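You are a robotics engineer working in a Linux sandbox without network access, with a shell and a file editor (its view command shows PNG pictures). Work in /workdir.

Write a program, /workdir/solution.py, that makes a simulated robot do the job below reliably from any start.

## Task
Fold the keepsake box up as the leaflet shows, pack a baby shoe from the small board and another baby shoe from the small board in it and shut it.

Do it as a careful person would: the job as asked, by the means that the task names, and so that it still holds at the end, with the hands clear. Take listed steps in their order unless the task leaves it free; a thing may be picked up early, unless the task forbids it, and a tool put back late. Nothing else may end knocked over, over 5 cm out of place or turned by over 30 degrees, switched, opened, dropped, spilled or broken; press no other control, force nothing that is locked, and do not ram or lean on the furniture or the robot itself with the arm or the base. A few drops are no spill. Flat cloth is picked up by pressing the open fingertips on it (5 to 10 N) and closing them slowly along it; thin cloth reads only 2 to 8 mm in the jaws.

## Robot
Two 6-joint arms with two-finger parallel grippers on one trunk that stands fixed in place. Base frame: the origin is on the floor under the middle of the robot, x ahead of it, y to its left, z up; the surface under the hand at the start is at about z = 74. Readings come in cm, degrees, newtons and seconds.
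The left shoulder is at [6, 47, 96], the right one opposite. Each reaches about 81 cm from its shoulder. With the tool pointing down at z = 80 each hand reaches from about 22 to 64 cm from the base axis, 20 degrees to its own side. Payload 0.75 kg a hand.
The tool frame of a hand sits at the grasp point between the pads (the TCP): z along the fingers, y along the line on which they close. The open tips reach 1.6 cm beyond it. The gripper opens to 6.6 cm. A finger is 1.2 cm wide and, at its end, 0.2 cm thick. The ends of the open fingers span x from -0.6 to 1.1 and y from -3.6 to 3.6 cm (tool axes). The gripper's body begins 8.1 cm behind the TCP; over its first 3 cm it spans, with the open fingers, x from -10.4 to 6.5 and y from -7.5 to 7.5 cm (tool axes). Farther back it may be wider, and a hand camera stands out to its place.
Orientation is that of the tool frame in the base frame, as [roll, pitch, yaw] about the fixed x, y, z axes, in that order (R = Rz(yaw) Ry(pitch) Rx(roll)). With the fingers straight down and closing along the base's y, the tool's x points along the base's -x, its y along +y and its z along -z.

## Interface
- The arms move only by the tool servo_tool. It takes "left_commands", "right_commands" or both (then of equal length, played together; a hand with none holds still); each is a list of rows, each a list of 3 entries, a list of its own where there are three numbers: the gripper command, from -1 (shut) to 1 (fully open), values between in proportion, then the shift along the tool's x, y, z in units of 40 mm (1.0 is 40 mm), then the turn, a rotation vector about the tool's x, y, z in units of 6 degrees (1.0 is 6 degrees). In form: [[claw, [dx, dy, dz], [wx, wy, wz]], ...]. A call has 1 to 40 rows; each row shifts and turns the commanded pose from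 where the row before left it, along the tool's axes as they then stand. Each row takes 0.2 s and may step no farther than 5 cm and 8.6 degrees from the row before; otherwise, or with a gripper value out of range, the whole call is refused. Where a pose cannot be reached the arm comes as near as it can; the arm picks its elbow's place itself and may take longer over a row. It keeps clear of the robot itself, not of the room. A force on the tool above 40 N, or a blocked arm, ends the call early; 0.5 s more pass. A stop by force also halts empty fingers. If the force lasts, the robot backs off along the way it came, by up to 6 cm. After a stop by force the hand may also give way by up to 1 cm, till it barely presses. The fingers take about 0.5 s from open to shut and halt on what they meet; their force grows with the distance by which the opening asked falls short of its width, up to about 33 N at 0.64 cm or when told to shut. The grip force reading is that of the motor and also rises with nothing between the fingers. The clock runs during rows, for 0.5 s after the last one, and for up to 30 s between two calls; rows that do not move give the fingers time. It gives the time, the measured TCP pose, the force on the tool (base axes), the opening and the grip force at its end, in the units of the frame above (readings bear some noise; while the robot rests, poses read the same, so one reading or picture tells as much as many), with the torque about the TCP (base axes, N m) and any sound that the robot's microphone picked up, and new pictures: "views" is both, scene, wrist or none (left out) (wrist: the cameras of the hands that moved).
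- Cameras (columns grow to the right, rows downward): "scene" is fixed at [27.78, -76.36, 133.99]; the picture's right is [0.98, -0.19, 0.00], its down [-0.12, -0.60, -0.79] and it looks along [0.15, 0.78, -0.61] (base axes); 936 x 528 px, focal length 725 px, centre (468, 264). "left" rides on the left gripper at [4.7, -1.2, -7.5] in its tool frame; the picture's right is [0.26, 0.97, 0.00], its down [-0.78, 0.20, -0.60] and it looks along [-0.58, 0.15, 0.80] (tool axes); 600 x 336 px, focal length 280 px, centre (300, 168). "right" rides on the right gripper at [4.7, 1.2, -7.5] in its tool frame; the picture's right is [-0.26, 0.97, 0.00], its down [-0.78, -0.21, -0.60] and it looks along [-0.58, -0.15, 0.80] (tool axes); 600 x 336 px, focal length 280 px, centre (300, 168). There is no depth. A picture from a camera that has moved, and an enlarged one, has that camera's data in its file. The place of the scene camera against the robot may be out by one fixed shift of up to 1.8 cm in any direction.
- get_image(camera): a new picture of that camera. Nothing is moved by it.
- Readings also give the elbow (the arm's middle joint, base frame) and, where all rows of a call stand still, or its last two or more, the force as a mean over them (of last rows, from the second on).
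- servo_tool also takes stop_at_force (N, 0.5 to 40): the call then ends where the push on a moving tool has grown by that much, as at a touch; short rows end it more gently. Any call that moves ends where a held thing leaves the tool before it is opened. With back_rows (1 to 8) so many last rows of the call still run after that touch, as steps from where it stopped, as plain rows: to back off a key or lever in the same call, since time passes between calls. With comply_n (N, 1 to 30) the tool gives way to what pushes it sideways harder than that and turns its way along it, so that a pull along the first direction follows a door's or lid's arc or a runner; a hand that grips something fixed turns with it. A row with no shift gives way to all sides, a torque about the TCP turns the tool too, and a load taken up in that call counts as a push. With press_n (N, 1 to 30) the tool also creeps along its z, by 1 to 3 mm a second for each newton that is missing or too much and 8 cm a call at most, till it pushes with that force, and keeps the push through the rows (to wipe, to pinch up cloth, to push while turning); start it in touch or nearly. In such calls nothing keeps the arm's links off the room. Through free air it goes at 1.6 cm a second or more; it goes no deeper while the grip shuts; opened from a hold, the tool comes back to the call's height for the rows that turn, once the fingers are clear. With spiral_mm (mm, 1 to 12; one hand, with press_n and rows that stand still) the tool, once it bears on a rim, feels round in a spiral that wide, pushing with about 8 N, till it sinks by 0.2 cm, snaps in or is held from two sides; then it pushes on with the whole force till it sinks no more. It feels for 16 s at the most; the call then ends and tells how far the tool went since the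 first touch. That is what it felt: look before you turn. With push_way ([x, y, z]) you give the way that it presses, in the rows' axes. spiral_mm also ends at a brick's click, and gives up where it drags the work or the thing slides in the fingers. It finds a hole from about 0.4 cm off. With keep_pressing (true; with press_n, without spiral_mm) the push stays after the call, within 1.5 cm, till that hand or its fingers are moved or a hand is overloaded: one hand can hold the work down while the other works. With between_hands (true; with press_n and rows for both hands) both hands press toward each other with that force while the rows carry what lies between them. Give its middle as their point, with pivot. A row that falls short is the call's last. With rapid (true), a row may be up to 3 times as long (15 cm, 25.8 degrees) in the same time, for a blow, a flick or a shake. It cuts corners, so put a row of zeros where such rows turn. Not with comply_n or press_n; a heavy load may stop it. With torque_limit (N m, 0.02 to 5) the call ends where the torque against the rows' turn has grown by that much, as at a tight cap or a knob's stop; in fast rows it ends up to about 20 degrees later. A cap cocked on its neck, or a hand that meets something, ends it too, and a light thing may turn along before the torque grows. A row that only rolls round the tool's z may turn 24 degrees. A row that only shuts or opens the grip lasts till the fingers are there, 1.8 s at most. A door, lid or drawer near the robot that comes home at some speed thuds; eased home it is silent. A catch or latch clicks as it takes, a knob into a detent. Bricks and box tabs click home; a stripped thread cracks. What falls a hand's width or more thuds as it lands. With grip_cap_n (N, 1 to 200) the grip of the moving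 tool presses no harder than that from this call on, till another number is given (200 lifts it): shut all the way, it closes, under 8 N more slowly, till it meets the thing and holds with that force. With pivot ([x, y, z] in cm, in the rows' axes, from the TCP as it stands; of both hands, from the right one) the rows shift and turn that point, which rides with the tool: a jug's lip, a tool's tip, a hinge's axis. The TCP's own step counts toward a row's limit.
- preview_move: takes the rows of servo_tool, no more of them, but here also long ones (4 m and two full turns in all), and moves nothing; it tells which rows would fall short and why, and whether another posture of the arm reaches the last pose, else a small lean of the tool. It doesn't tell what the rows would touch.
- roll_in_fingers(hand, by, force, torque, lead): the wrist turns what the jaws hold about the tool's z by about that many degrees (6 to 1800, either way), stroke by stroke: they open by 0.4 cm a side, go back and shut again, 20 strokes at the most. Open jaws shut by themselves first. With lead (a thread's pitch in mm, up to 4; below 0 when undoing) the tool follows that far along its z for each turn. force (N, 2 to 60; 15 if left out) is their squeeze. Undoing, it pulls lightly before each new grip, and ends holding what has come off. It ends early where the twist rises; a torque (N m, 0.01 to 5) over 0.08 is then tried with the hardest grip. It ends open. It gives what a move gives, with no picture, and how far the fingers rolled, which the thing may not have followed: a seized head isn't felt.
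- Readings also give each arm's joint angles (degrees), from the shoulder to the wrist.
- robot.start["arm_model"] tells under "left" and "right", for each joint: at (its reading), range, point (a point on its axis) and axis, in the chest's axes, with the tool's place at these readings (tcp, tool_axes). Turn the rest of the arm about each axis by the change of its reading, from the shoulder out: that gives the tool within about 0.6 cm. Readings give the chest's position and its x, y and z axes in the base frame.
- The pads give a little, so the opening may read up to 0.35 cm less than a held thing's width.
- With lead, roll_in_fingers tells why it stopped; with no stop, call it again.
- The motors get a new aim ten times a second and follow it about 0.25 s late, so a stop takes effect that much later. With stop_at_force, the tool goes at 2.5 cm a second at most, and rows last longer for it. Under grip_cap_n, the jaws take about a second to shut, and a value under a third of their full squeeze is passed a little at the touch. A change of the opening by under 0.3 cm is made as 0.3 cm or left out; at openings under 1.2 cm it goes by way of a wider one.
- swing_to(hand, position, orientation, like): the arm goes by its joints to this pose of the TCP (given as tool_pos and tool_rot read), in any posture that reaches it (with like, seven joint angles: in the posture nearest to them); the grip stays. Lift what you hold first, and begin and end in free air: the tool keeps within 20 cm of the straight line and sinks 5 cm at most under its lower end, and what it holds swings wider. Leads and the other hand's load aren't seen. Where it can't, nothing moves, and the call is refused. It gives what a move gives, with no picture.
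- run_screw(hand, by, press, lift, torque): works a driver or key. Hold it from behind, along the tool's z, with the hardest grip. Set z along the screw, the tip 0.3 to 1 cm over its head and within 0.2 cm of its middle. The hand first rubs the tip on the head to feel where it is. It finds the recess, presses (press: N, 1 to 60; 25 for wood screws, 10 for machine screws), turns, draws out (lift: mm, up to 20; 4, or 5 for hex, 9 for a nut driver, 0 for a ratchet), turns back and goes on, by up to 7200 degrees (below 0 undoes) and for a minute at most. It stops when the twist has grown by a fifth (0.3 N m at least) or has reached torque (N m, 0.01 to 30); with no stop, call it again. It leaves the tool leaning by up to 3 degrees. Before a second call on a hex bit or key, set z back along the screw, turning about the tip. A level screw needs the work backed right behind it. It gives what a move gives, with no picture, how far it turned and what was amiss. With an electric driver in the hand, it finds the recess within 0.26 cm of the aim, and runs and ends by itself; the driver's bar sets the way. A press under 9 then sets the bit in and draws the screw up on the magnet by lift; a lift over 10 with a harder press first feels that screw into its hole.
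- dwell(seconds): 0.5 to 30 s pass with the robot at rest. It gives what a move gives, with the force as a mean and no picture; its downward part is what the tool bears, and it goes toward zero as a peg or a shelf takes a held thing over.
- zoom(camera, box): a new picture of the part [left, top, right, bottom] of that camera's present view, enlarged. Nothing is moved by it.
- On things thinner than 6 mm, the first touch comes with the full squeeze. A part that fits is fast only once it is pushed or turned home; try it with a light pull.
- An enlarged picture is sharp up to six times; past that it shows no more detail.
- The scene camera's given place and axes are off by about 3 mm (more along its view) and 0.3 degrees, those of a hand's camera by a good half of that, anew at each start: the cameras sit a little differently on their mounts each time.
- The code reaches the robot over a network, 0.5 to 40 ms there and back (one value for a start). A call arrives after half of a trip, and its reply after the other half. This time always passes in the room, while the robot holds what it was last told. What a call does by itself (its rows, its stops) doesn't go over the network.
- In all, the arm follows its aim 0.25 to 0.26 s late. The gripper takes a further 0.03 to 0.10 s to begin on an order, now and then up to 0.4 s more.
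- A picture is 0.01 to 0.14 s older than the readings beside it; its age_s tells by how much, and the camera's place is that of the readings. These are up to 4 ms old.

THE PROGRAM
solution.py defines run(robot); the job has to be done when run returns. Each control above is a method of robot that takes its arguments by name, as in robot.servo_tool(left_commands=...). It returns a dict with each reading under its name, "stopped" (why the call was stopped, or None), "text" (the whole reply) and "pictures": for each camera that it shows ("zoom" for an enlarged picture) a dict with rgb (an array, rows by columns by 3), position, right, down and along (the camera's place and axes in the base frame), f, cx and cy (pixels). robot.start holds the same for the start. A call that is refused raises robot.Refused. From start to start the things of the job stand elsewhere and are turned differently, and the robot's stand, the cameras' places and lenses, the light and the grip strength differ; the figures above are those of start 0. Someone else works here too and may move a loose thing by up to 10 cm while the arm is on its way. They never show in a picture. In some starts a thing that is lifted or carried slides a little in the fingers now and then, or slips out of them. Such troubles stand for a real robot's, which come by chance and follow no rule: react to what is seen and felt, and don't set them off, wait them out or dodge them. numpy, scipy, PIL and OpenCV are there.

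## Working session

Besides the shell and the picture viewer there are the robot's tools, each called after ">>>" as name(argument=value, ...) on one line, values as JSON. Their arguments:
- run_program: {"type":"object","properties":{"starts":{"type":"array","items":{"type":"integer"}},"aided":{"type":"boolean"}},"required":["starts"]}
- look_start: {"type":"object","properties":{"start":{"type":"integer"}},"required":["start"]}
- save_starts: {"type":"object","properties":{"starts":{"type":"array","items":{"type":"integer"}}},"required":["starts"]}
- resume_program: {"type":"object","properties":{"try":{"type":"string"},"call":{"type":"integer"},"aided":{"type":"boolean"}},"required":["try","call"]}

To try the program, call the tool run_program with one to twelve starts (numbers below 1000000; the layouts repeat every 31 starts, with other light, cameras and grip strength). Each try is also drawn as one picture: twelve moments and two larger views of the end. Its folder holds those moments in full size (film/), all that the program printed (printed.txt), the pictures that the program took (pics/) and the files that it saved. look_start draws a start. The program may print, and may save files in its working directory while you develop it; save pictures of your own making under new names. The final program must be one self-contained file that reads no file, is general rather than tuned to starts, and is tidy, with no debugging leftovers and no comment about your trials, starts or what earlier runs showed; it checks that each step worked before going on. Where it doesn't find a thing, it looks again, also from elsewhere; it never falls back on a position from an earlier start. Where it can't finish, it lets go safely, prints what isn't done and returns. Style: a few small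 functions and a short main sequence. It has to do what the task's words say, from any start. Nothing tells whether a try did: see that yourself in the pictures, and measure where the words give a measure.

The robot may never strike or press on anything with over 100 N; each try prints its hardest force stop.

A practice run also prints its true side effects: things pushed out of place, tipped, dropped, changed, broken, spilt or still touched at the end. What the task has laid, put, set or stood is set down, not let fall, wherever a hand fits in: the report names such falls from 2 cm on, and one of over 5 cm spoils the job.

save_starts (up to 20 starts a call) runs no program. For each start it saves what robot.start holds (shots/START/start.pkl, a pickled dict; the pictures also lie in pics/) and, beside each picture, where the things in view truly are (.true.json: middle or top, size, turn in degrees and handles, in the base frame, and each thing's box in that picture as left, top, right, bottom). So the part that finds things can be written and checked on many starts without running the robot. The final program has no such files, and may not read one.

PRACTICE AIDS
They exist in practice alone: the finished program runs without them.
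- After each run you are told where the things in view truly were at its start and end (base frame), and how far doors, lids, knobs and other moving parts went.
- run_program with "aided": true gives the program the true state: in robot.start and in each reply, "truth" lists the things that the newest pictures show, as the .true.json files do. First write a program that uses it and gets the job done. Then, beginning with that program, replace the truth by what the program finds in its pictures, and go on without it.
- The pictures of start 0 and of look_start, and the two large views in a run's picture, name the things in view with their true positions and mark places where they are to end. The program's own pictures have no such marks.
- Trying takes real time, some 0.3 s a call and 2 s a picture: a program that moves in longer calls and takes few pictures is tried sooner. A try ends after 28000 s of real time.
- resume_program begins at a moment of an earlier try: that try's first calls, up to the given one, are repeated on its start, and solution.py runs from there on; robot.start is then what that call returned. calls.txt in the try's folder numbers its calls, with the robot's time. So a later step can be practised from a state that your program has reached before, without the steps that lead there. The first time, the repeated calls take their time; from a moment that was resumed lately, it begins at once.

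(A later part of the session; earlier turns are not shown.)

>>> run_program(starts=[0], aided=true)

```text
start 0: the program ran to its end; ended at 3 s after 9 calls; force stops 0; side effects: none; picture: runs/003_start0/film.png
truly, at the start (base frame, cm): keepsake box middle [41.0, -1.6, 74.1], turned -171.0 degrees; baby shoe middle [44.2, 27.9, 76.2], turned -68.0 degrees; keepsake box inside top [41.0, -1.8, 74.3], turned -171.0 degrees; baby shoe middle [30.9, 23.5, 76.2], turned -73.0 degrees; keepsake box right side middle [30.2, -3.4, 74.1], turned to -0.0 degrees (shut 90.0, open 0.0); keepsake box right back ear middle [32.0, -14.0, 74.1], turned to 0.0 degrees (shut 90.0, open 0.0); keepsake box back wall middle [42.8, -12.4, 74.1], turned to -0.0 degrees (shut 90.0, open 0.0); keepsake box right front ear middle [28.5, 7.2, 74.1], turned to -0.0 degrees (shut 90.0, open 0.0); keepsake box right lid wing middle [34.9, -24.6, 74.1], turned to 0.0 degrees (shut 90.0, open 0.0); keepsake box lid middle [44.5, -22.6, 74.1], turned to 0.0 degrees (shut 90.0, open 0.0); keepsake box front wall middle [39.2, 9.2, 74.1], turned to -0.0 degrees (shut 90.0, open 0.0); keepsake box left side middle [51.8, 0.2, 74.1], turned to -0.0 degrees (shut 90.0, open 0.0); keepsake box left back ear middle [53.5, -10.4, 74.1], turned to 0.0 degrees (shut 90.0, open 0.0); keepsake box wall top middle [38.7, 12.2, 74.1], turned to -0.0 degrees (shut 90.0, open 0.0); small board middle [37.5, 25.8, 74.2], turned -71.0 degrees; keepsake box inner wall middle [38.2, 15.2, 74.1], turned to -0.0 degrees (shut 90.0, open 0.0)
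truly, at the end (base frame, cm): keepsake box middle [41.0, -1.6, 74.1], turned -171.0 degrees; baby shoe middle [44.2, 27.9, 76.2], turned -68.0 degrees; keepsake box inside top [41.0, -1.8, 74.3], turned -171.0 degrees; baby shoe middle [30.9, 23.5, 76.2], turned -73.0 degrees; keepsake box right side middle [30.2, -3.4, 74.1], turned to -0.0 degrees (shut 90.0, open 0.0); keepsake box right back ear middle [32.0, -14.0, 74.1], turned to 0.0 degrees (shut 90.0, open 0.0); keepsake box back wall middle [42.8, -12.4, 74.1], turned to -0.0 degrees (shut 90.0, open 0.0); keepsake box right front ear middle [28.5, 7.2, 74.1], turned to -0.0 degrees (shut 90.0, open 0.0); keepsake box right lid wing middle [34.9, -24.6, 74.1], turned to 0.0 degrees (shut 90.0, open 0.0); keepsake box lid middle [44.5, -22.6, 74.1], turned to 0.0 degrees (shut 90.0, open 0.0); keepsake box front wall middle [39.2, 9.2, 74.1], turned to -0.0 degrees (shut 90.0, open 0.0); keepsake box left side middle [51.8, 0.2, 74.1], turned to -0.0 degrees (shut 90.0, open 0.0); keepsake box left back ear middle [53.5, -10.4, 74.1], turned to 0.0 degrees (shut 90.0, open 0.0); keepsake box wall top middle [38.7, 12.2, 74.1], turned to -0.0 degrees (shut 90.0, open 0.0); small board middle [37.5, 25.8, 74.2], turned -71.0 degrees; keepsake box inner wall middle [38.2, 15.2, 74.1], turned to -0.0 degrees (shut 90.0, open 0.0)
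truly, parts that move: keepsake box right side turns from 90 (shut) to 0 (open) degrees: -0 at the start, -0 to -0 on the way, -0 at the end; keepsake box right back ear turns from 90 (shut) to 0 (open) degrees: 0 at the start, 0 to 0 on the way, 0 at the end; keepsake box back wall turns from 90 (shut) to 0 (open) degrees: -0 at the start, -0 to -0 on the way, -0 at the end; keepsake box right front ear turns from 90 (shut) to 0 (open) degrees: -0 at the start, -0 to -0 on the way, -0 at the end; keepsake box right lid wing turns from 90 (shut) to 0 (open) degrees: 0 at the start, 0 to 0 on the way, 0 at the end; keepsake box lid turns from 90 (shut) to 0 (open) degrees: 0 at the start, 0 to 0 on the way, 0 at the end; keepsake box front wall turns from 90 (shut) to 0 (open) degrees: -0 at the start, -0 to -0 on the way, -0 at the end; keepsake box left side turns from 90 (shut) to 0 (open) degrees: -0 at the start, -0 to -0 on the way, -0 at the end
a (528, 936, 3) {'position': array([ 27.78, -76.36, 133.99]), 'right': array([ 0.9815, -0.1913,  0.    ]), 'down': array([-0.1163, -0.5967, -0.794 ]), 'along': array([ 0.1519,  0.7793, -0.6079]), 'f': 1996.8, 'cx': -253.3, 'cy': 701.7, 'age_s': 0.083}
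b (528, 936, 3) {'position': array([ 27.78, -76.36, 133.99]), 'right': array([ 0.9815, -0.1913,  0.    ]), 'down': array([-0.1163, -0.5967, -0.794 ]), 'along': array([ 0.1519,  0.7793, -0.6079]), 'f': 1418.4, 'cx': 20.8, 'cy': 281.6, 'age_s': 0.061}
c (528, 936, 3) {'position': array([ 27.78, -76.36, 133.99]), 'right': array([ 0.9815, -0.1913,  0.    ]), 'down': array([-0.1163, -0.5967, -0.794 ]), 'along': array([ 0.1519,  0.7793, -0.6079]), 'f': 2735.5, 'cx': -463.5, 'cy': 807.1, 'age_s': 0.039}
d (528, 936, 3) {'position': array([ 27.78, -76.36, 133.99]), 'right': array([ 0.9815, -0.1913,  0.    ]), 'down': array([-0.1163, -0.5967, -0.794 ]), 'along': array([ 0.1519,  0.7793, -0.6079]), 'f': 2735.5, 'cx': -689.8, 'cy': 618.5, 'age_s': 0.094}
e (528, 936, 3) {'position': array([ 27.78, -76.36, 133.99]), 'right': array([ 0.9815, -0.1913,  0.    ]), 'down': array([-0.1163, -0.5967, -0.794 ]), 'along': array([ 0.1519,  0.7793, -0.6079]), 'f': 2735.5, 'cx': -293.8, 'cy': 580.8, 'age_s': 0.052}
f (528, 936, 3) {'position': array([ 27.78, -76.36, 133.99]), 'right': array([ 0.9815, -0.1913,  0.    ]), 'down': array([-0.1163, -0.5967, -0.794 ]), 'along': array([ 0.1519,  0.7793, -0.6079]), 'f': 2252.8, 'cx': -206.0, 'cy': 292.0, 'age_s': 0.04}
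g (528, 936, 3) {'position': array([ 27.78, -76.36, 133.99]), 'right': array([ 0.9815, -0.1913,  0.    ]), 'down': array([-0.1163, -0.5967, -0.794 ]), 'along': array([ 0.1519,  0.7793, -0.6079]), 'f': 2393.6, 'cx': 494.4, 'cy': 277.2, 'age_s': 0.038}
h (528, 936, 3) {'position': array([ 27.78, -76.36, 133.99]), 'right': array([ 0.9815, -0.1913,  0.    ]), 'down': array([-0.1163, -0.5967, -0.794 ]), 'along': array([ 0.1519,  0.7793, -0.6079]), 'f': 1914.9, 'cx': 330.7, 'cy': -95.0, 'age_s': 0.067}
i (528, 936, 3) {'position': array([ 27.78, -76.36, 133.99]), 'right': array([ 0.9815, -0.1913,  0.    ]), 'down': array([-0.1163, -0.5967, -0.794 ]), 'along': array([ 0.1519,  0.7793, -0.6079]), 'f': 3394.6, 'cx': 786.2, 'cy': 657.1, 'age_s': 0.075}
4.68 times; it has an f, cx and cy of its own
```

```bash
cd /workdir; ls -R runs/003_start0 | head -60; cat runs/003_start0/calls.txt; cd runs/003_start0; python3 -c "
from PIL import Image
W=Image.new('RGB',(936*2,528*2))
for i,k in enumerate('cdef'):
    W.paste(Image.open(f'z_{k}.png'),((i%2)*936,(i//2)*528))
W.save('/workdir/tmp/a.png')
W=Image.new('RGB',(936*2,528*2))
for i,k in enumerate('ghib'):
    W.paste(Image.open(f'z_{k}.png'),((i%2)*936,(i//2)*528))
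W.save('/workdir/tmp/b.png')
"
```

```text
runs/003_start0:
calls.txt
film
film.png
pics
printed.txt
solution.py
z_a.png
z_b.png
z_c.png
z_d.png
z_e.png
z_f.png
z_g.png
z_h.png
z_i.png

runs/003_start0/film:
00_0s.png
01_0s.png
02_0s.png
03_0s.png
04_0s.png
05_0s.png
06_3s.png
07_3s.png
08_3s.png
09_3s.png
10_3s.png
11_3s.png

runs/003_start0/pics:
000_left.json
000_left.png
000_right.json
000_right.png
000_scene.json
000_scene.png
001_zoom.json
001_zoom.png
002_zoom.json
002_zoom.png
003_zoom.json
003_zoom.png
004_zoom.json
004_zoom.png
005_zoom.json
005_zoom.png
006_zoom.json
006_zoom.png
007_zoom.json
007_zoom.png
008_zoom.json
008_zoom.png
009_zoom.json
009_zoom.png
1 0.0 s zoom
2 0.3 s zoom
3 0.7 s zoom
4 1.0 s zoom
5 1.3 s zoom
6 1.6 s zoom
7 1.9 s zoom
8 2.3 s zoom
9 2.6 s zoom
```

View /workdir/tmp/a.png

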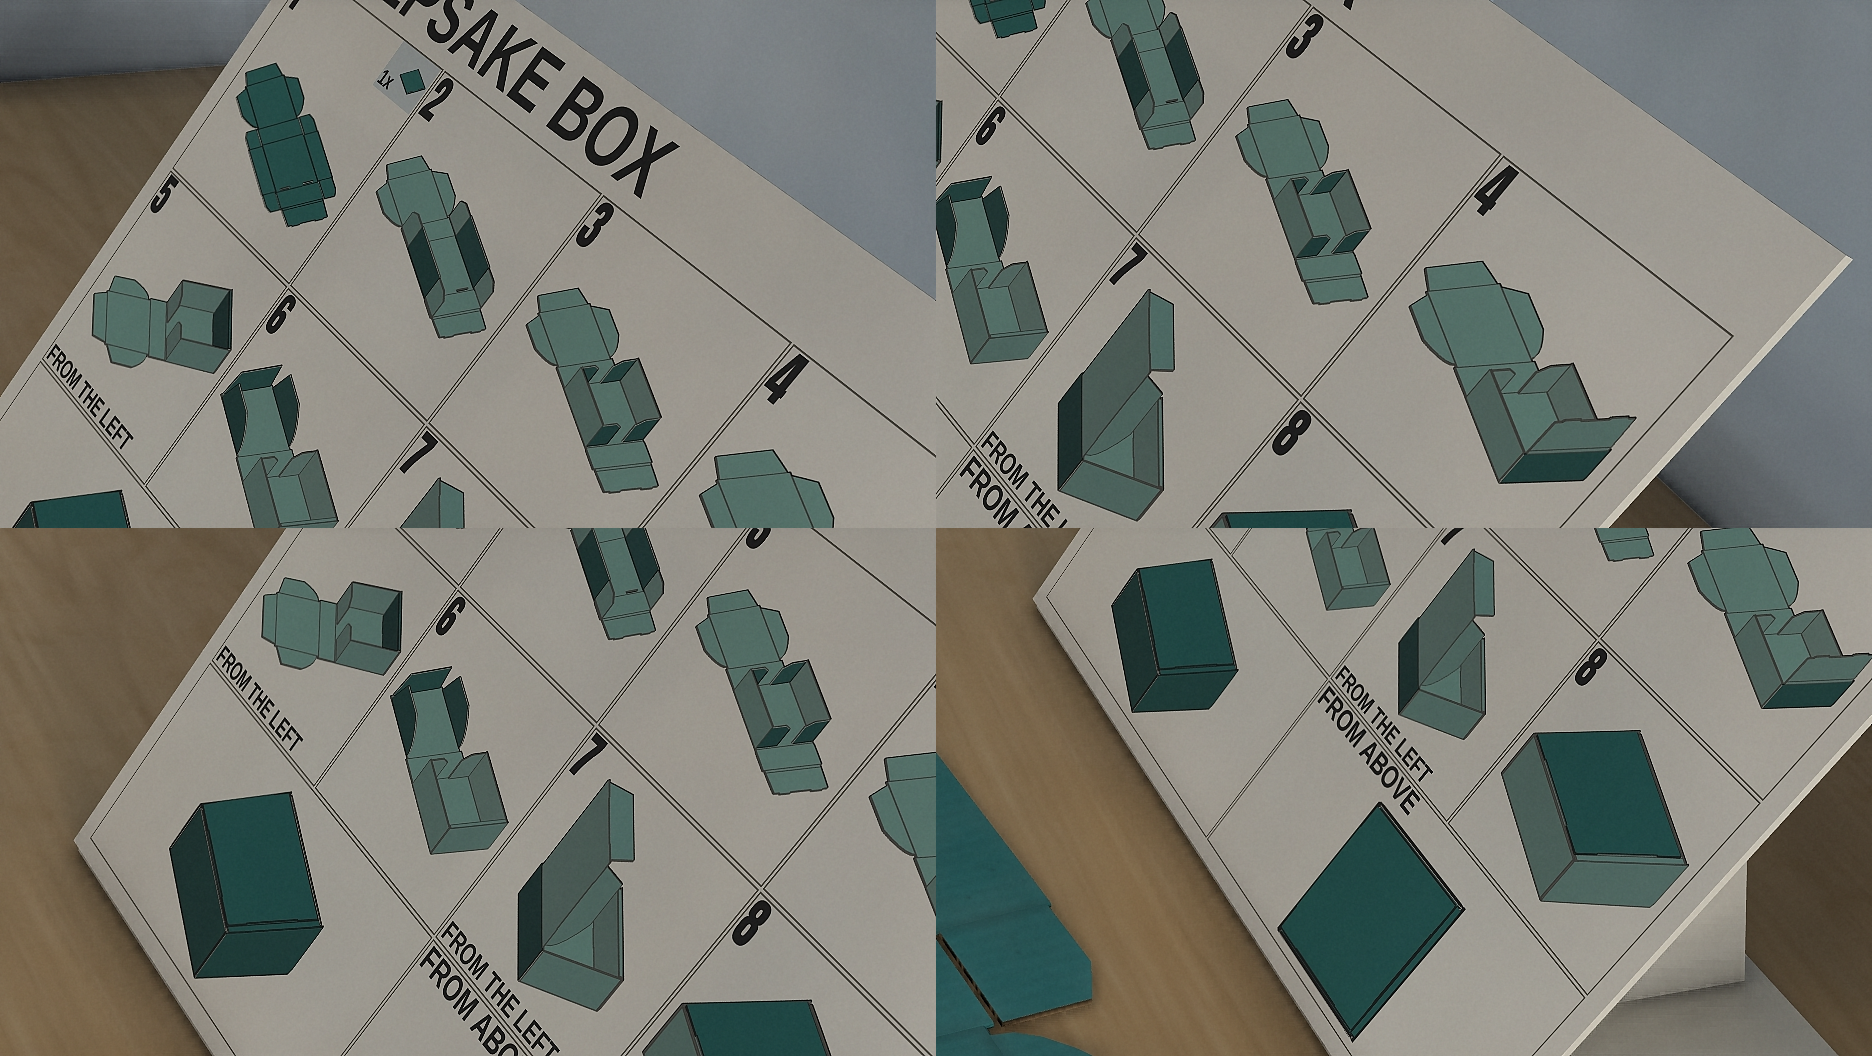

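View /workdir/tmp/b.png

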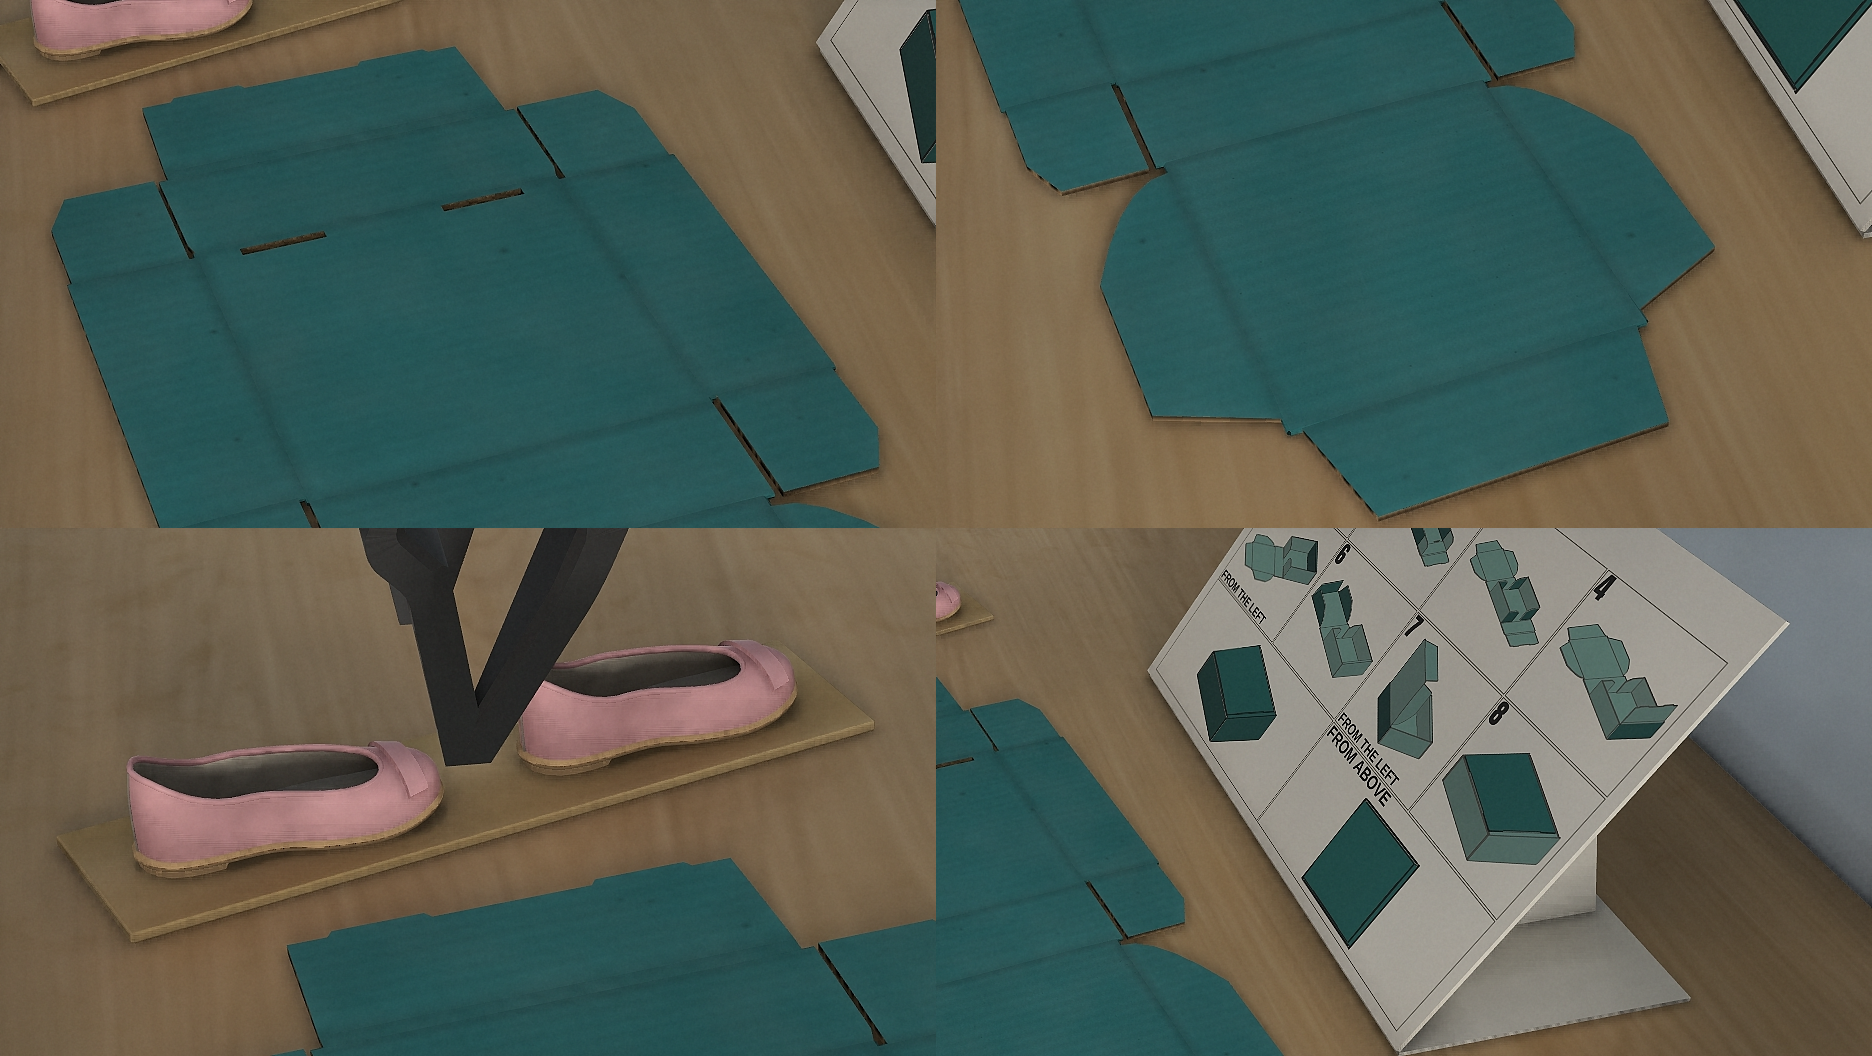

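```bash
cd /workdir; cat > tmp/geo.py <<'E'
import json,pickle,glob
import numpy as np
from collections import defaultdict
D=defaultdict(list)
for s in range(31):
    th={}
    for c in ['scene','left','right']:
        T=json.load(open(f'shots/{s}/pics/000_{c}.true.json'))['things']
        for t in T: th[t['name']]=t
    b=th['keepsake box']; a=np.radians(b['yaw']+180); c=np.array(b['centre'])
    R=np.array([[np.cos(a),-np.sin(a),0],[np.sin(a),np.cos(a),0],[0,0,1]])
    for n,t in th.items():
        if n.startswith('keepsake box '):
            for k in ('centre','pivot','top'):
                if k in t: D[n,k].append(R.T@(np.array(t[k])-c))
            if 'axis' in t: D[n,'axis'].append(R.T@np.array(t['axis'])); D[n,'so'].append(t['shut_open'])
            if 'handles' in t: D[n,'h'].append(R.T@(np.array(t['handles'][0])-c))
for k in sorted(D): print(k,len(D[k]),np.round(np.mean(D[k],0),2),np.round(np.std(D[k],0),2))
E
python3 tmp/geo.py
cat > tmp/rect.py <<'E'
import json,cv2,numpy as np
def rect(fn,c,yaw,S=25,z=74.3):
    cam=json.load(open(fn+'.json')); im=cv2.imread(fn+'.png')
    v=np.arange(22,-38,-1/S); u=np.arange(16,-16,-1/S)
    V,U=np.meshgrid(v,u)
    a=np.radians(yaw)
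    P=np.stack([c[0]+U*np.cos(a)-V*np.sin(a),c[1]+U*np.sin(a)+V*np.cos(a),0*U+z],-1)-cam['position']
    d=P@cam['along']
    return cv2.remap(im,(P@cam['right']/d*cam['f']+cam['cx']-.5).astype('f4'),(P@cam['down']/d*cam['f']+cam['cy']-.5).astype('f4'),cv2.INTER_CUBIC)
o=rect('runs/003_start0/pics/000_scene',(41,-1.6),9)
for k in (9,8,7):
    r=rect(f'runs/003_start0/pics/00{k}_zoom',(41,-1.6),9)
    m=cv2.erode((r.sum(2)>0).astype('u1'),np.ones((9,9)))>0
    o[m]=r[m]
o=np.clip(o*1.6,0,255).astype('u1')
for v in range(20,-38,-5):
    x=int((22-v)*25); cv2.line(o,(x,0),(x,15),(0,0,255)); cv2.putText(o,str(v),(x,28),0,.5,(0,0,255))
for u in range(15,-16,-5):
    y=int((16-u)*25); cv2.line(o,(0,y),(15,y),(0,0,255)); cv2.putText(o,str(u),(18,y+4),0,.5,(0,0,255))
cv2.imwrite('tmp/a.png',o)
E
python3 tmp/rect.py
```

```text
('keepsake box back wall', 'axis') 29 [-1. -0.  0.] [0.   0.01 0.  ]
('keepsake box back wall', 'centre') 29 [ 1.000e-02 -1.092e+01  0.000e+00] [0.06 0.04 0.  ]
('keepsake box back wall', 'pivot') 29 [ 0.01 -8.16  0.  ] [0.05 0.04 0.  ]
('keepsake box back wall', 'so') 29 [90.  0.] [0. 0.]
('keepsake box front wall', 'axis') 31 [1. 0. 0.] [0.   0.01 0.  ]
('keepsake box front wall', 'centre') 31 [-1.000e-02  1.093e+01  0.000e+00] [0.07 0.04 0.  ]
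('keepsake box front wall', 'pivot') 31 [-0.01  8.16  0.  ] [0.05 0.04 0.  ]
('keepsake box front wall', 'so') 31 [90.  0.] [0. 0.]
('keepsake box inner wall', 'axis') 27 [1. 0. 0.] [0.   0.01 0.  ]
('keepsake box inner wall', 'centre') 27 [-1.000e-02  1.707e+01  0.000e+00] [0.08 0.04 0.  ]
('keepsake box inner wall', 'h') 27 [-0.03 18.98  0.  ] [0.1  0.03 0.  ]
('keepsake box inner wall', 'pivot') 27 [-0.02 14.34  0.  ] [0.08 0.04 0.  ]
('keepsake box inner wall', 'so') 27 [90.  0.] [0. 0.]
('keepsake box inside', 'top') 31 [-0.01 -0.17  0.2 ] [0.04 0.05 0.  ]
('keepsake box leaflet', 'centre') 2 [33.81  0.14 13.2 ] [4.51 2.51 0.  ]
('keepsake box left back ear', 'axis') 22 [-1. -0.  0.] [0.   0.01 0.  ]
('keepsake box left back ear', 'centre') 22 [ 10.91 -10.75   0.  ] [0.06 0.06 0.  ]
('keepsake box left back ear', 'h') 22 [  9.82 -13.     0.  ] [0.09 0.07 0.  ]
('keepsake box left back ear', 'pivot') 22 [10.98 -7.81  0.  ] [0.06 0.06 0.  ]
('keepsake box left back ear', 'so') 22 [90.  0.] [0. 0.]
('keepsake box left front ear', 'axis') 22 [1. 0. 0.] [0. 0. 0.]
('keepsake box left front ear', 'centre') 22 [10.88 10.76  0.  ] [0.07 0.06 0.  ]
('keepsake box left front ear', 'h') 22 [ 9.79 13.02  0.  ] [0.07 0.05 0.  ]
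('keepsake box left front ear', 'pivot') 22 [10.97  7.81  0.  ] [0.05 0.07 0.  ]
('keepsake box left front ear', 'so') 22 [90.  0.] [0. 0.]
('keepsake box left lid wing', 'axis') 3 [ 0.01 -1.    0.  ] [0. 0. 0.]
('keepsake box left lid wing', 'centre') 3 [  9.99 -21.62   0.  ] [0.05 0.04 0.  ]
('keepsake box left lid wing', 'h') 3 [ 11.75 -22.9    0.  ] [0.1  0.07 0.  ]
('keepsake box left lid wing', 'pivot') 3 [  7.84 -21.3    0.  ] [0.08 0.06 0.  ]
('keepsake box left lid wing', 'so') 3 [90.  0.] [0. 0.]
('keepsake box left side', 'axis') 24 [ 0. -1.  0.] [0.01 0.   0.  ]
('keepsake box left side', 'centre') 24 [1.091e+01 1.000e-02 0.000e+00] [0.04 0.06 0.  ]
('keepsake box left side', 'pivot') 24 [8.15 0.02 0.  ] [0.04 0.05 0.  ]
('keepsake box left side', 'so') 24 [90.  0.] [0. 0.]
('keepsake box lid', 'axis') 24 [-1. -0.  0.] [0.   0.01 0.  ]
('keepsake box lid', 'centre') 24 [  0.04 -21.32   0.  ] [0.12 0.03 0.  ]
('keepsake box lid', 'pivot') 24 [  0.02 -13.66   0.  ] [0.08 0.04 0.  ]
('keepsake box lid', 'so') 24 [90.  0.] [0. 0.]
('keepsake box lid flap', 'axis') 3 [-1.   -0.01  0.  ] [0. 0. 0.]
('keepsake box lid flap', 'centre') 3 [  0.15 -31.25   0.  ] [0.08 0.03 0.  ]
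('keepsake box lid flap', 'h') 3 [  0.18 -32.84   0.  ] [0.07 0.01 0.  ]
('keepsake box lid flap', 'pivot') 3 [  0.12 -28.97   0.  ] [0.07 0.04 0.  ]
('keepsake box lid flap', 'so') 3 [90.  0.] [0. 0.]
('keepsake box right back ear', 'axis') 29 [-1. -0.  0.] [0.   0.01 0.  ]
('keepsake box right back ear', 'centre') 29 [-10.89 -10.77   0.  ] [0.07 0.07 0.  ]
('keepsake box right back ear', 'h') 29 [-10.46 -13.04   0.  ] [0.07 0.07 0.  ]
('keepsake box right back ear', 'pivot') 29 [-10.97  -7.84   0.  ] [0.06 0.07 0.  ]
('keepsake box right back ear', 'so') 29 [90.  0.] [0. 0.]
('keepsake box right front ear', 'axis') 29 [1. 0. 0.] [0.   0.01 0.  ]
('keepsake box right front ear', 'centre') 29 [-10.91  10.74   0.  ] [0.06 0.08 0.  ]
('keepsake box right front ear', 'h') 29 [-10.5  13.    0. ] [0.07 0.07 0.  ]
('keepsake box right front ear', 'pivot') 29 [-10.99   7.8    0.  ] [0.04 0.07 0.  ]
('keepsake box right front ear', 'so') 29 [90.  0.] [0. 0.]
('keepsake box right lid wing', 'axis') 24 [-0.  1.  0.] [0.01 0.   0.  ]
('keepsake box right lid wing', 'centre') 24 [ -9.8  -21.66   0.  ] [0.12 0.07 0.  ]
('keepsake box right lid wing', 'h') 24 [-11.58 -23.     0.  ] [0.11 0.07 0.  ]
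('keepsake box right lid wing', 'pivot') 24 [ -7.69 -21.35   0.  ] [0.11 0.05 0.  ]
('keepsake box right lid wing', 'so') 24 [90.  0.] [0. 0.]
('keepsake box right side', 'axis') 31 [-0.  1.  0.] [0.01 0.   0.  ]
('keepsake box right side', 'centre') 31 [-10.92  -0.02   0.  ] [0.04 0.08 0.  ]
('keepsake box right side', 'pivot') 31 [-8.16 -0.02  0.  ] [0.04 0.06 0.  ]
('keepsake box right side', 'so') 31 [90.  0.] [0. 0.]
('keepsake box wall top', 'axis') 30 [1. 0. 0.] [0.   0.01 0.  ]
('keepsake box wall top', 'centre') 30 [-0.02 14.01  0.  ] [0.07 0.04 0.  ]
('keepsake box wall top', 'pivot') 30 [-0.02 13.66  0.  ] [0.08 0.05 0.  ]
('keepsake box wall top', 'so') 30 [90.  0.] [0. 0.]
```

View /workdir/tmp/a.png

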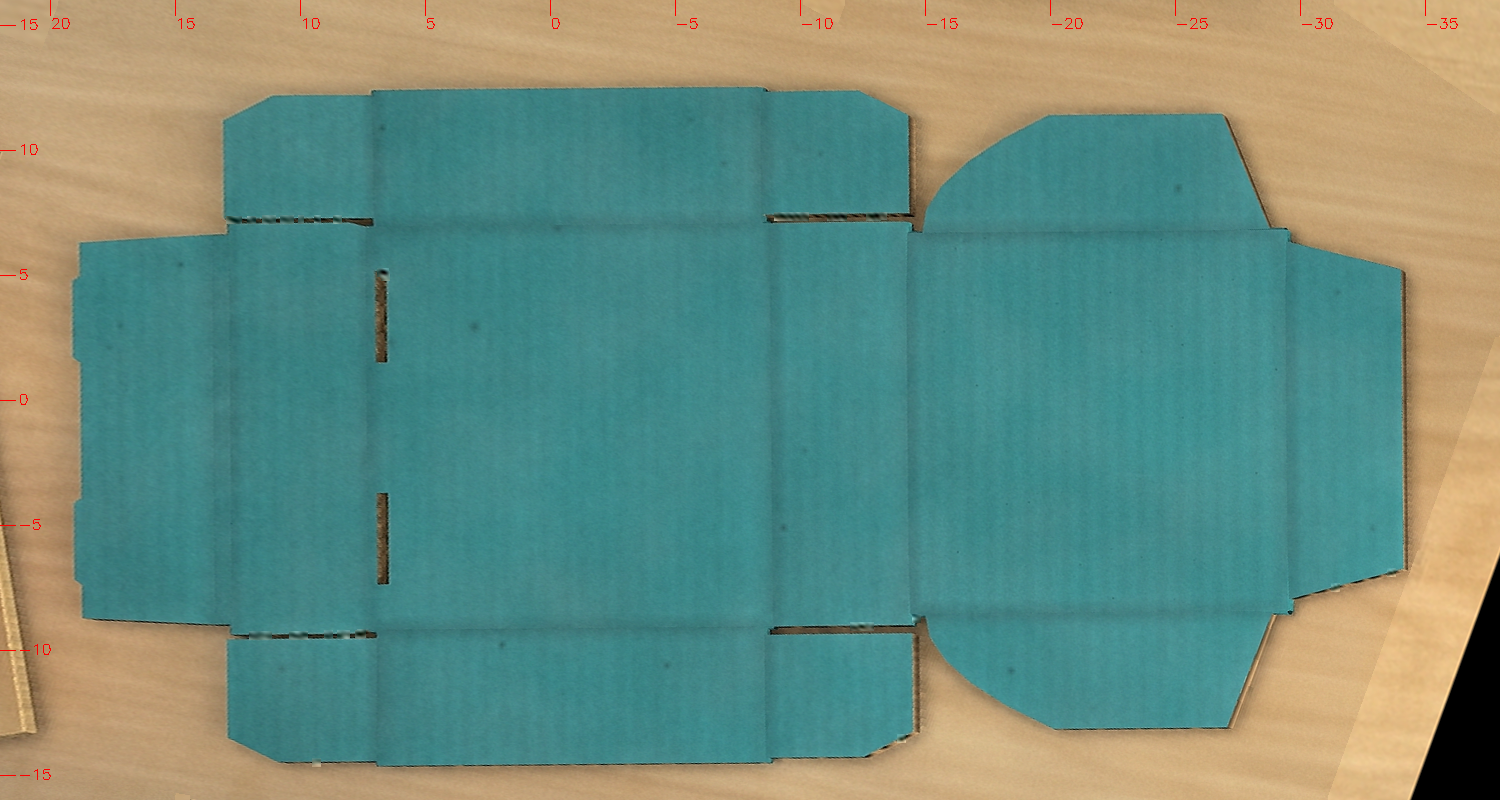

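```bash
cd /workdir; pip list 2>/dev/null | head -30; cat > solution.py <<'E'
import numpy as np
def show(t,r,h='right'):
    print(t,r['t'],r[h+'_tool_pos'],r[h+'_tool_rot'],r[h+'_ft_force'],r[h+'_grip_width'],r[h+'_joint angles'],r['stopped'])
def run(robot):
    Z=[1,[0,0,0],[0,0,0]]
    show('s',robot.start)
    for i in range(3):
        r=robot.servo_tool(right_commands=[Z]); show('z',r)
    print(r['text']); print(r.keys())
    for i in range(3):
        r=robot.servo_tool(right_commands=[[1,[0,0,.5],[0,0,0]]]*2); show('down4',r)
    for i in range(3):
        r=robot.servo_tool(right_commands=[[1,[0,0,-.5],[0,0,0]]]*2); show('up4',r)
    for i in range(8):
        r=robot.servo_tool(right_commands=[[1,[-.05,0,0],[0,0,0]]]); show('x+.2',r)
    for i in range(8):
        r=robot.servo_tool(right_commands=[[1,[.05,0,0],[0,0,0]]]); show('x-.2',r)
    for i in range(6):
        r=robot.servo_tool(right_commands=[[1,[0,0,-.05],[0,0,0]]]); show('z+.2',r)
    for i in range(3):
        r=robot.servo_tool(right_commands=[[-1,[-.5,0,0],[0,0,0]]]*2); show('x+4',r)
    for i in range(3):
        r=robot.servo_tool(right_commands=[[-1,[.5,0,0],[0,0,0]]]*2); show('x-4',r)
    r=robot.preview_move(right_commands=[[-1,[-10,0,0],[0,0,0]]]); print(r)
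    r=robot.servo_tool(right_commands=[[-1,[0,-.5,0],[0,0,0]]]*12,views='both'); show('y-24',r)
    for i in range(3):
        r=robot.servo_tool(right_commands=[[-1,[0,0,.5],[0,0,0]]]*3); show('down6',r)
    for i in range(14):
        r=robot.servo_tool(right_commands=[[-1,[0,0,.125],[0,0,0]]]); show('down.5',r)
    r=robot.servo_tool(right_commands=[[-1,[0,0,0],[0,0,0]]],views='both'); show('z',r)
    print(r['text'])
    for i in range(10):
        r=robot.servo_tool(right_commands=[[-1,[0,0,-.125],[0,0,0]]]); show('up.5',r)
E
```

```text
(no output)
```

>>> run_program(starts=[0], aided=true)

```text
start 0: the program ran to its end; ended at 55 s after 67 calls; force stops 0; side effects: none; picture: runs/004_start0/film.png
truly, at the start (base frame, cm): keepsake box middle [41.0, -1.6, 74.1], turned -171.0 degrees; baby shoe middle [44.2, 27.9, 76.2], turned -68.0 degrees; keepsake box inside top [41.0, -1.8, 74.3], turned -171.0 degrees; baby shoe middle [30.9, 23.5, 76.2], turned -73.0 degrees; keepsake box right side middle [30.2, -3.4, 74.1], turned to -0.0 degrees (shut 90.0, open 0.0); keepsake box right back ear middle [32.0, -14.0, 74.1], turned to 0.0 degrees (shut 90.0, open 0.0); keepsake box back wall middle [42.8, -12.4, 74.1], turned to -0.0 degrees (shut 90.0, open 0.0); keepsake box right front ear middle [28.5, 7.2, 74.1], turned to -0.0 degrees (shut 90.0, open 0.0); keepsake box right lid wing middle [34.9, -24.6, 74.1], turned to 0.0 degrees (shut 90.0, open 0.0); keepsake box lid middle [44.5, -22.6, 74.1], turned to 0.0 degrees (shut 90.0, open 0.0); keepsake box front wall middle [39.2, 9.2, 74.1], turned to -0.0 degrees (shut 90.0, open 0.0); keepsake box left side middle [51.8, 0.2, 74.1], turned to -0.0 degrees (shut 90.0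, open 0.0); keepsake box left back ear middle [53.5, -10.4, 74.1], turned to 0.0 degrees (shut 90.0, open 0.0); keepsake box wall top middle [38.7, 12.2, 74.1], turned to -0.0 degrees (shut 90.0, open 0.0); small board middle [37.5, 25.8, 74.2], turned -71.0 degrees; keepsake box inner wall middle [38.2, 15.2, 74.1], turned to -0.0 degrees (shut 90.0, open 0.0)
truly, at the end (base frame, cm): keepsake box middle [41.0, -1.6, 74.1], turned -171.0 degrees; baby shoe middle [44.2, 27.9, 76.2], turned -68.0 degrees; baby shoe middle [30.9, 23.5, 76.2], turned -73.0 degrees; keepsake box right lid wing middle [34.9, -24.6, 74.1], turned to 0.0 degrees (shut 90.0, open 0.0); keepsake box lid flap middle [46.1, -32.4, 74.1], turned to 0.0 degrees (shut 90.0, open 0.0); keepsake box lid middle [44.5, -22.6, 74.1], turned to 0.0 degrees (shut 90.0, open 0.0); keepsake box right back ear middle [32.0, -14.0, 74.1], turned to 0.0 degrees (shut 90.0, open 0.0); keepsake box back wall middle [42.8, -12.4, 74.1], turned to -0.0 degrees (shut 90.0, open 0.0); keepsake box left lid wing middle [54.2, -21.3, 74.1], turned to 0.0 degrees (shut 90.0, open 0.0); keepsake box right side middle [30.2, -3.4, 74.1], turned to -0.0 degrees (shut 90.0, open 0.0); keepsake box left back ear middle [53.5, -10.4, 74.1], turned to 0.0 degrees (shut 90.0, open 0.0); small board middle [37.5, 25.8, 74.2], turned -71.0 degrees; keepsake box inner wall middle [38.2, 15.2, 74.1], turned to -0.0 degrees (shut 90.0, open 0.0); keepsake box left side middle [51.8, 0.2, 74.1], turned to -0.0 degrees (shut 90.0, open 0.0); keepsake box wall top middle [38.7, 12.2, 74.1], turned to -0.0 degrees (shut 90.0, open 0.0); keepsake box right front ear middle [28.5, 7.2, 74.1], turned to -0.0 degrees (shut 90.0,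 open 0.0)
truly, parts that move: keepsake box right side turns from 90 (shut) to 0 (open) degrees: -0 at the start, -0 to -0 on the way, -0 at the end; keepsake box right back ear turns from 90 (shut) to 0 (open) degrees: 0 at the start, 0 to 0 on the way, 0 at the end; keepsake box back wall turns from 90 (shut) to 0 (open) degrees: -0 at the start, -0 to -0 on the way, -0 at the end; keepsake box right front ear turns from 90 (shut) to 0 (open) degrees: -0 at the start, -0 to -0 on the way, -0 at the end; keepsake box right lid wing turns from 90 (shut) to 0 (open) degrees: 0 at the start, 0 to 0 on the way, 0 at the end; keepsake box lid turns from 90 (shut) to 0 (open) degrees: 0 at the start, 0 to 0 on the way, 0 at the end; keepsake box front wall turns from 90 (shut) to 0 (open) degrees: -0 at the start, -0 to -0 on the way, -0 at the end; keepsake box left side turns from 90 (shut) to 0 (open) degrees: -0 at the start, -0 to -0 on the way, -0 at the end
.0, 20.7, 0.0, 128.8, 0.1, 30.6, 28.6] None
down.5 45.9 [33.41, -31.79, 75.67] [-180.0, -0.2, -179.8] [-0.4, 0.6, 0.6] 0.0 [29.0, 21.6, 0.0, 128.8, 0.2, 29.9, 28.6] None
down.5 46.6 [33.41, -31.8, 75.57] [-180.0, -0.1, -179.8] [-4.6, -3.2, 18.7] 0.0 [29.0, 21.7, 0.0, 128.8, 0.1, 29.7, 28.6] None
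z 47.3 [33.41, -31.8, 75.57] [-180.0, -0.1, -179.8] [-4.1, -2.8, 19.4] 0.0 [29.0, 21.7, 0.0, 128.8, 0.1, 29.6, 28.6] None
t: 47.3
left_tool_pos: [45.93, 38.09, 103.44]
left_tool_rot: [179.8, -1.0, 179.9]
left_ft_force: [0.9, -0.3, 0.5]
left_mean force: [-0.13, -0.22, 0.09]
left_wrist_torque: [0.0, 0.02, 0.01]
left_grip_width: 6.61
left_grasp_force: 0.1
left_joint angles: [12.6, 10.4, 0.0, 81.5, 0.0, 89.2, 12.4]
left_elbow: [16.99, 44.5, 124.39]
right_tool_pos: [33.41, -31.8, 75.57]
right_tool_rot: [-180.0, -0.1, -179.8]
right_ft_force: [-4.1, -2.8, 19.4]
right_mean force: [-4.12, -3.42, 18.97]
right_wrist_torque: [-0.11, 0.09, -0.05]
right_grip_width: 0.0
right_grasp_force: 26.5
right_joint angles: [29.0, 21.7, 0.0, 128.8, 0.1, 29.6, 28.6]
right_elbow: [20.62, -38.88, 121.71]
right joints allow a turn about the tool's z of: [140.0, -200.0]
chest position: [-0.03, 0.01, 95.98]
chest axes: [[1.0, 0.0, 0.0003], [0.0, 1.0, -0.0001], [-0.0003, 0.0001, 1.0]]
up.5 48.1 [33.4, -31.8, 75.58] [-180.0, -0.2, -179.8] [-0.3, 0.6, 9.0] 0.0 [29.0, 21.7, 0.0, 128.8, 0.2, 29.7, 28.6] None
up.5 48.8 [33.18, -31.91, 75.61] [-179.7, -0.8, -179.8] [1.7, 1.4, -1.5] 0.0 [29.0, 21.7, 0.0, 128.8, 0.2, 30.4, 28.6] None
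up.5 49.5 [33.12, -31.95, 76.01] [-179.6, -1.0, -179.8] [0.8, 1.8, -1.5] 0.0 [29.0, 20.9, 0.0, 128.8, 0.2, 31.3, 28.5] None
up.5 50.3 [33.1, -31.95, 76.53] [-179.6, -1.0, -179.8] [1.1, 0.5, -2.0] 0.0 [29.0, 20.0, 0.0, 128.8, 0.2, 32.3, 28.5] None
up.5 51.0 [33.12, -31.95, 77.02] [-179.6, -0.9, -179.8] [1.3, 0.5, -1.3] 0.0 [29.0, 19.1, 0.0, 128.9, 0.2, 33.1, 28.5] None
up.5 51.7 [33.07, -31.95, 77.52] [-179.6, -0.9, -179.8] [2.4, 1.1, -1.2] 0.0 [29.0, 18.2, 0.0, 128.9, 0.2, 34.0, 28.5] None
up.5 52.5 [33.05, -31.99, 77.97] [-179.6, -1.0, -179.8] [0.2, 1.0, -2.2] 0.0 [29.0, 17.3, 0.0, 128.9, 0.2, 35.0, 28.5] None
up.5 53.2 [32.91, -32.06, 78.47] [-179.5, -1.2, -179.8] [1.3, 1.2, -2.1] 0.0 [29.0, 16.4, 0.0, 128.9, 0.2, 36.1, 28.5] None
up.5 53.9 [32.89, -32.08, 79.03] [-179.5, -1.2, -179.8] [1.6, 0.0, -1.2] 0.0 [29.0, 15.4, 0.0, 128.9, 0.2, 37.1, 28.5] None
up.5 54.6 [32.79, -32.1, 79.44] [-179.4, -1.4, -179.8] [0.6, 0.0, -2.3] 0.0 [29.0, 14.6, 0.0, 128.9, 0.2, 38.1, 28.5] None
```

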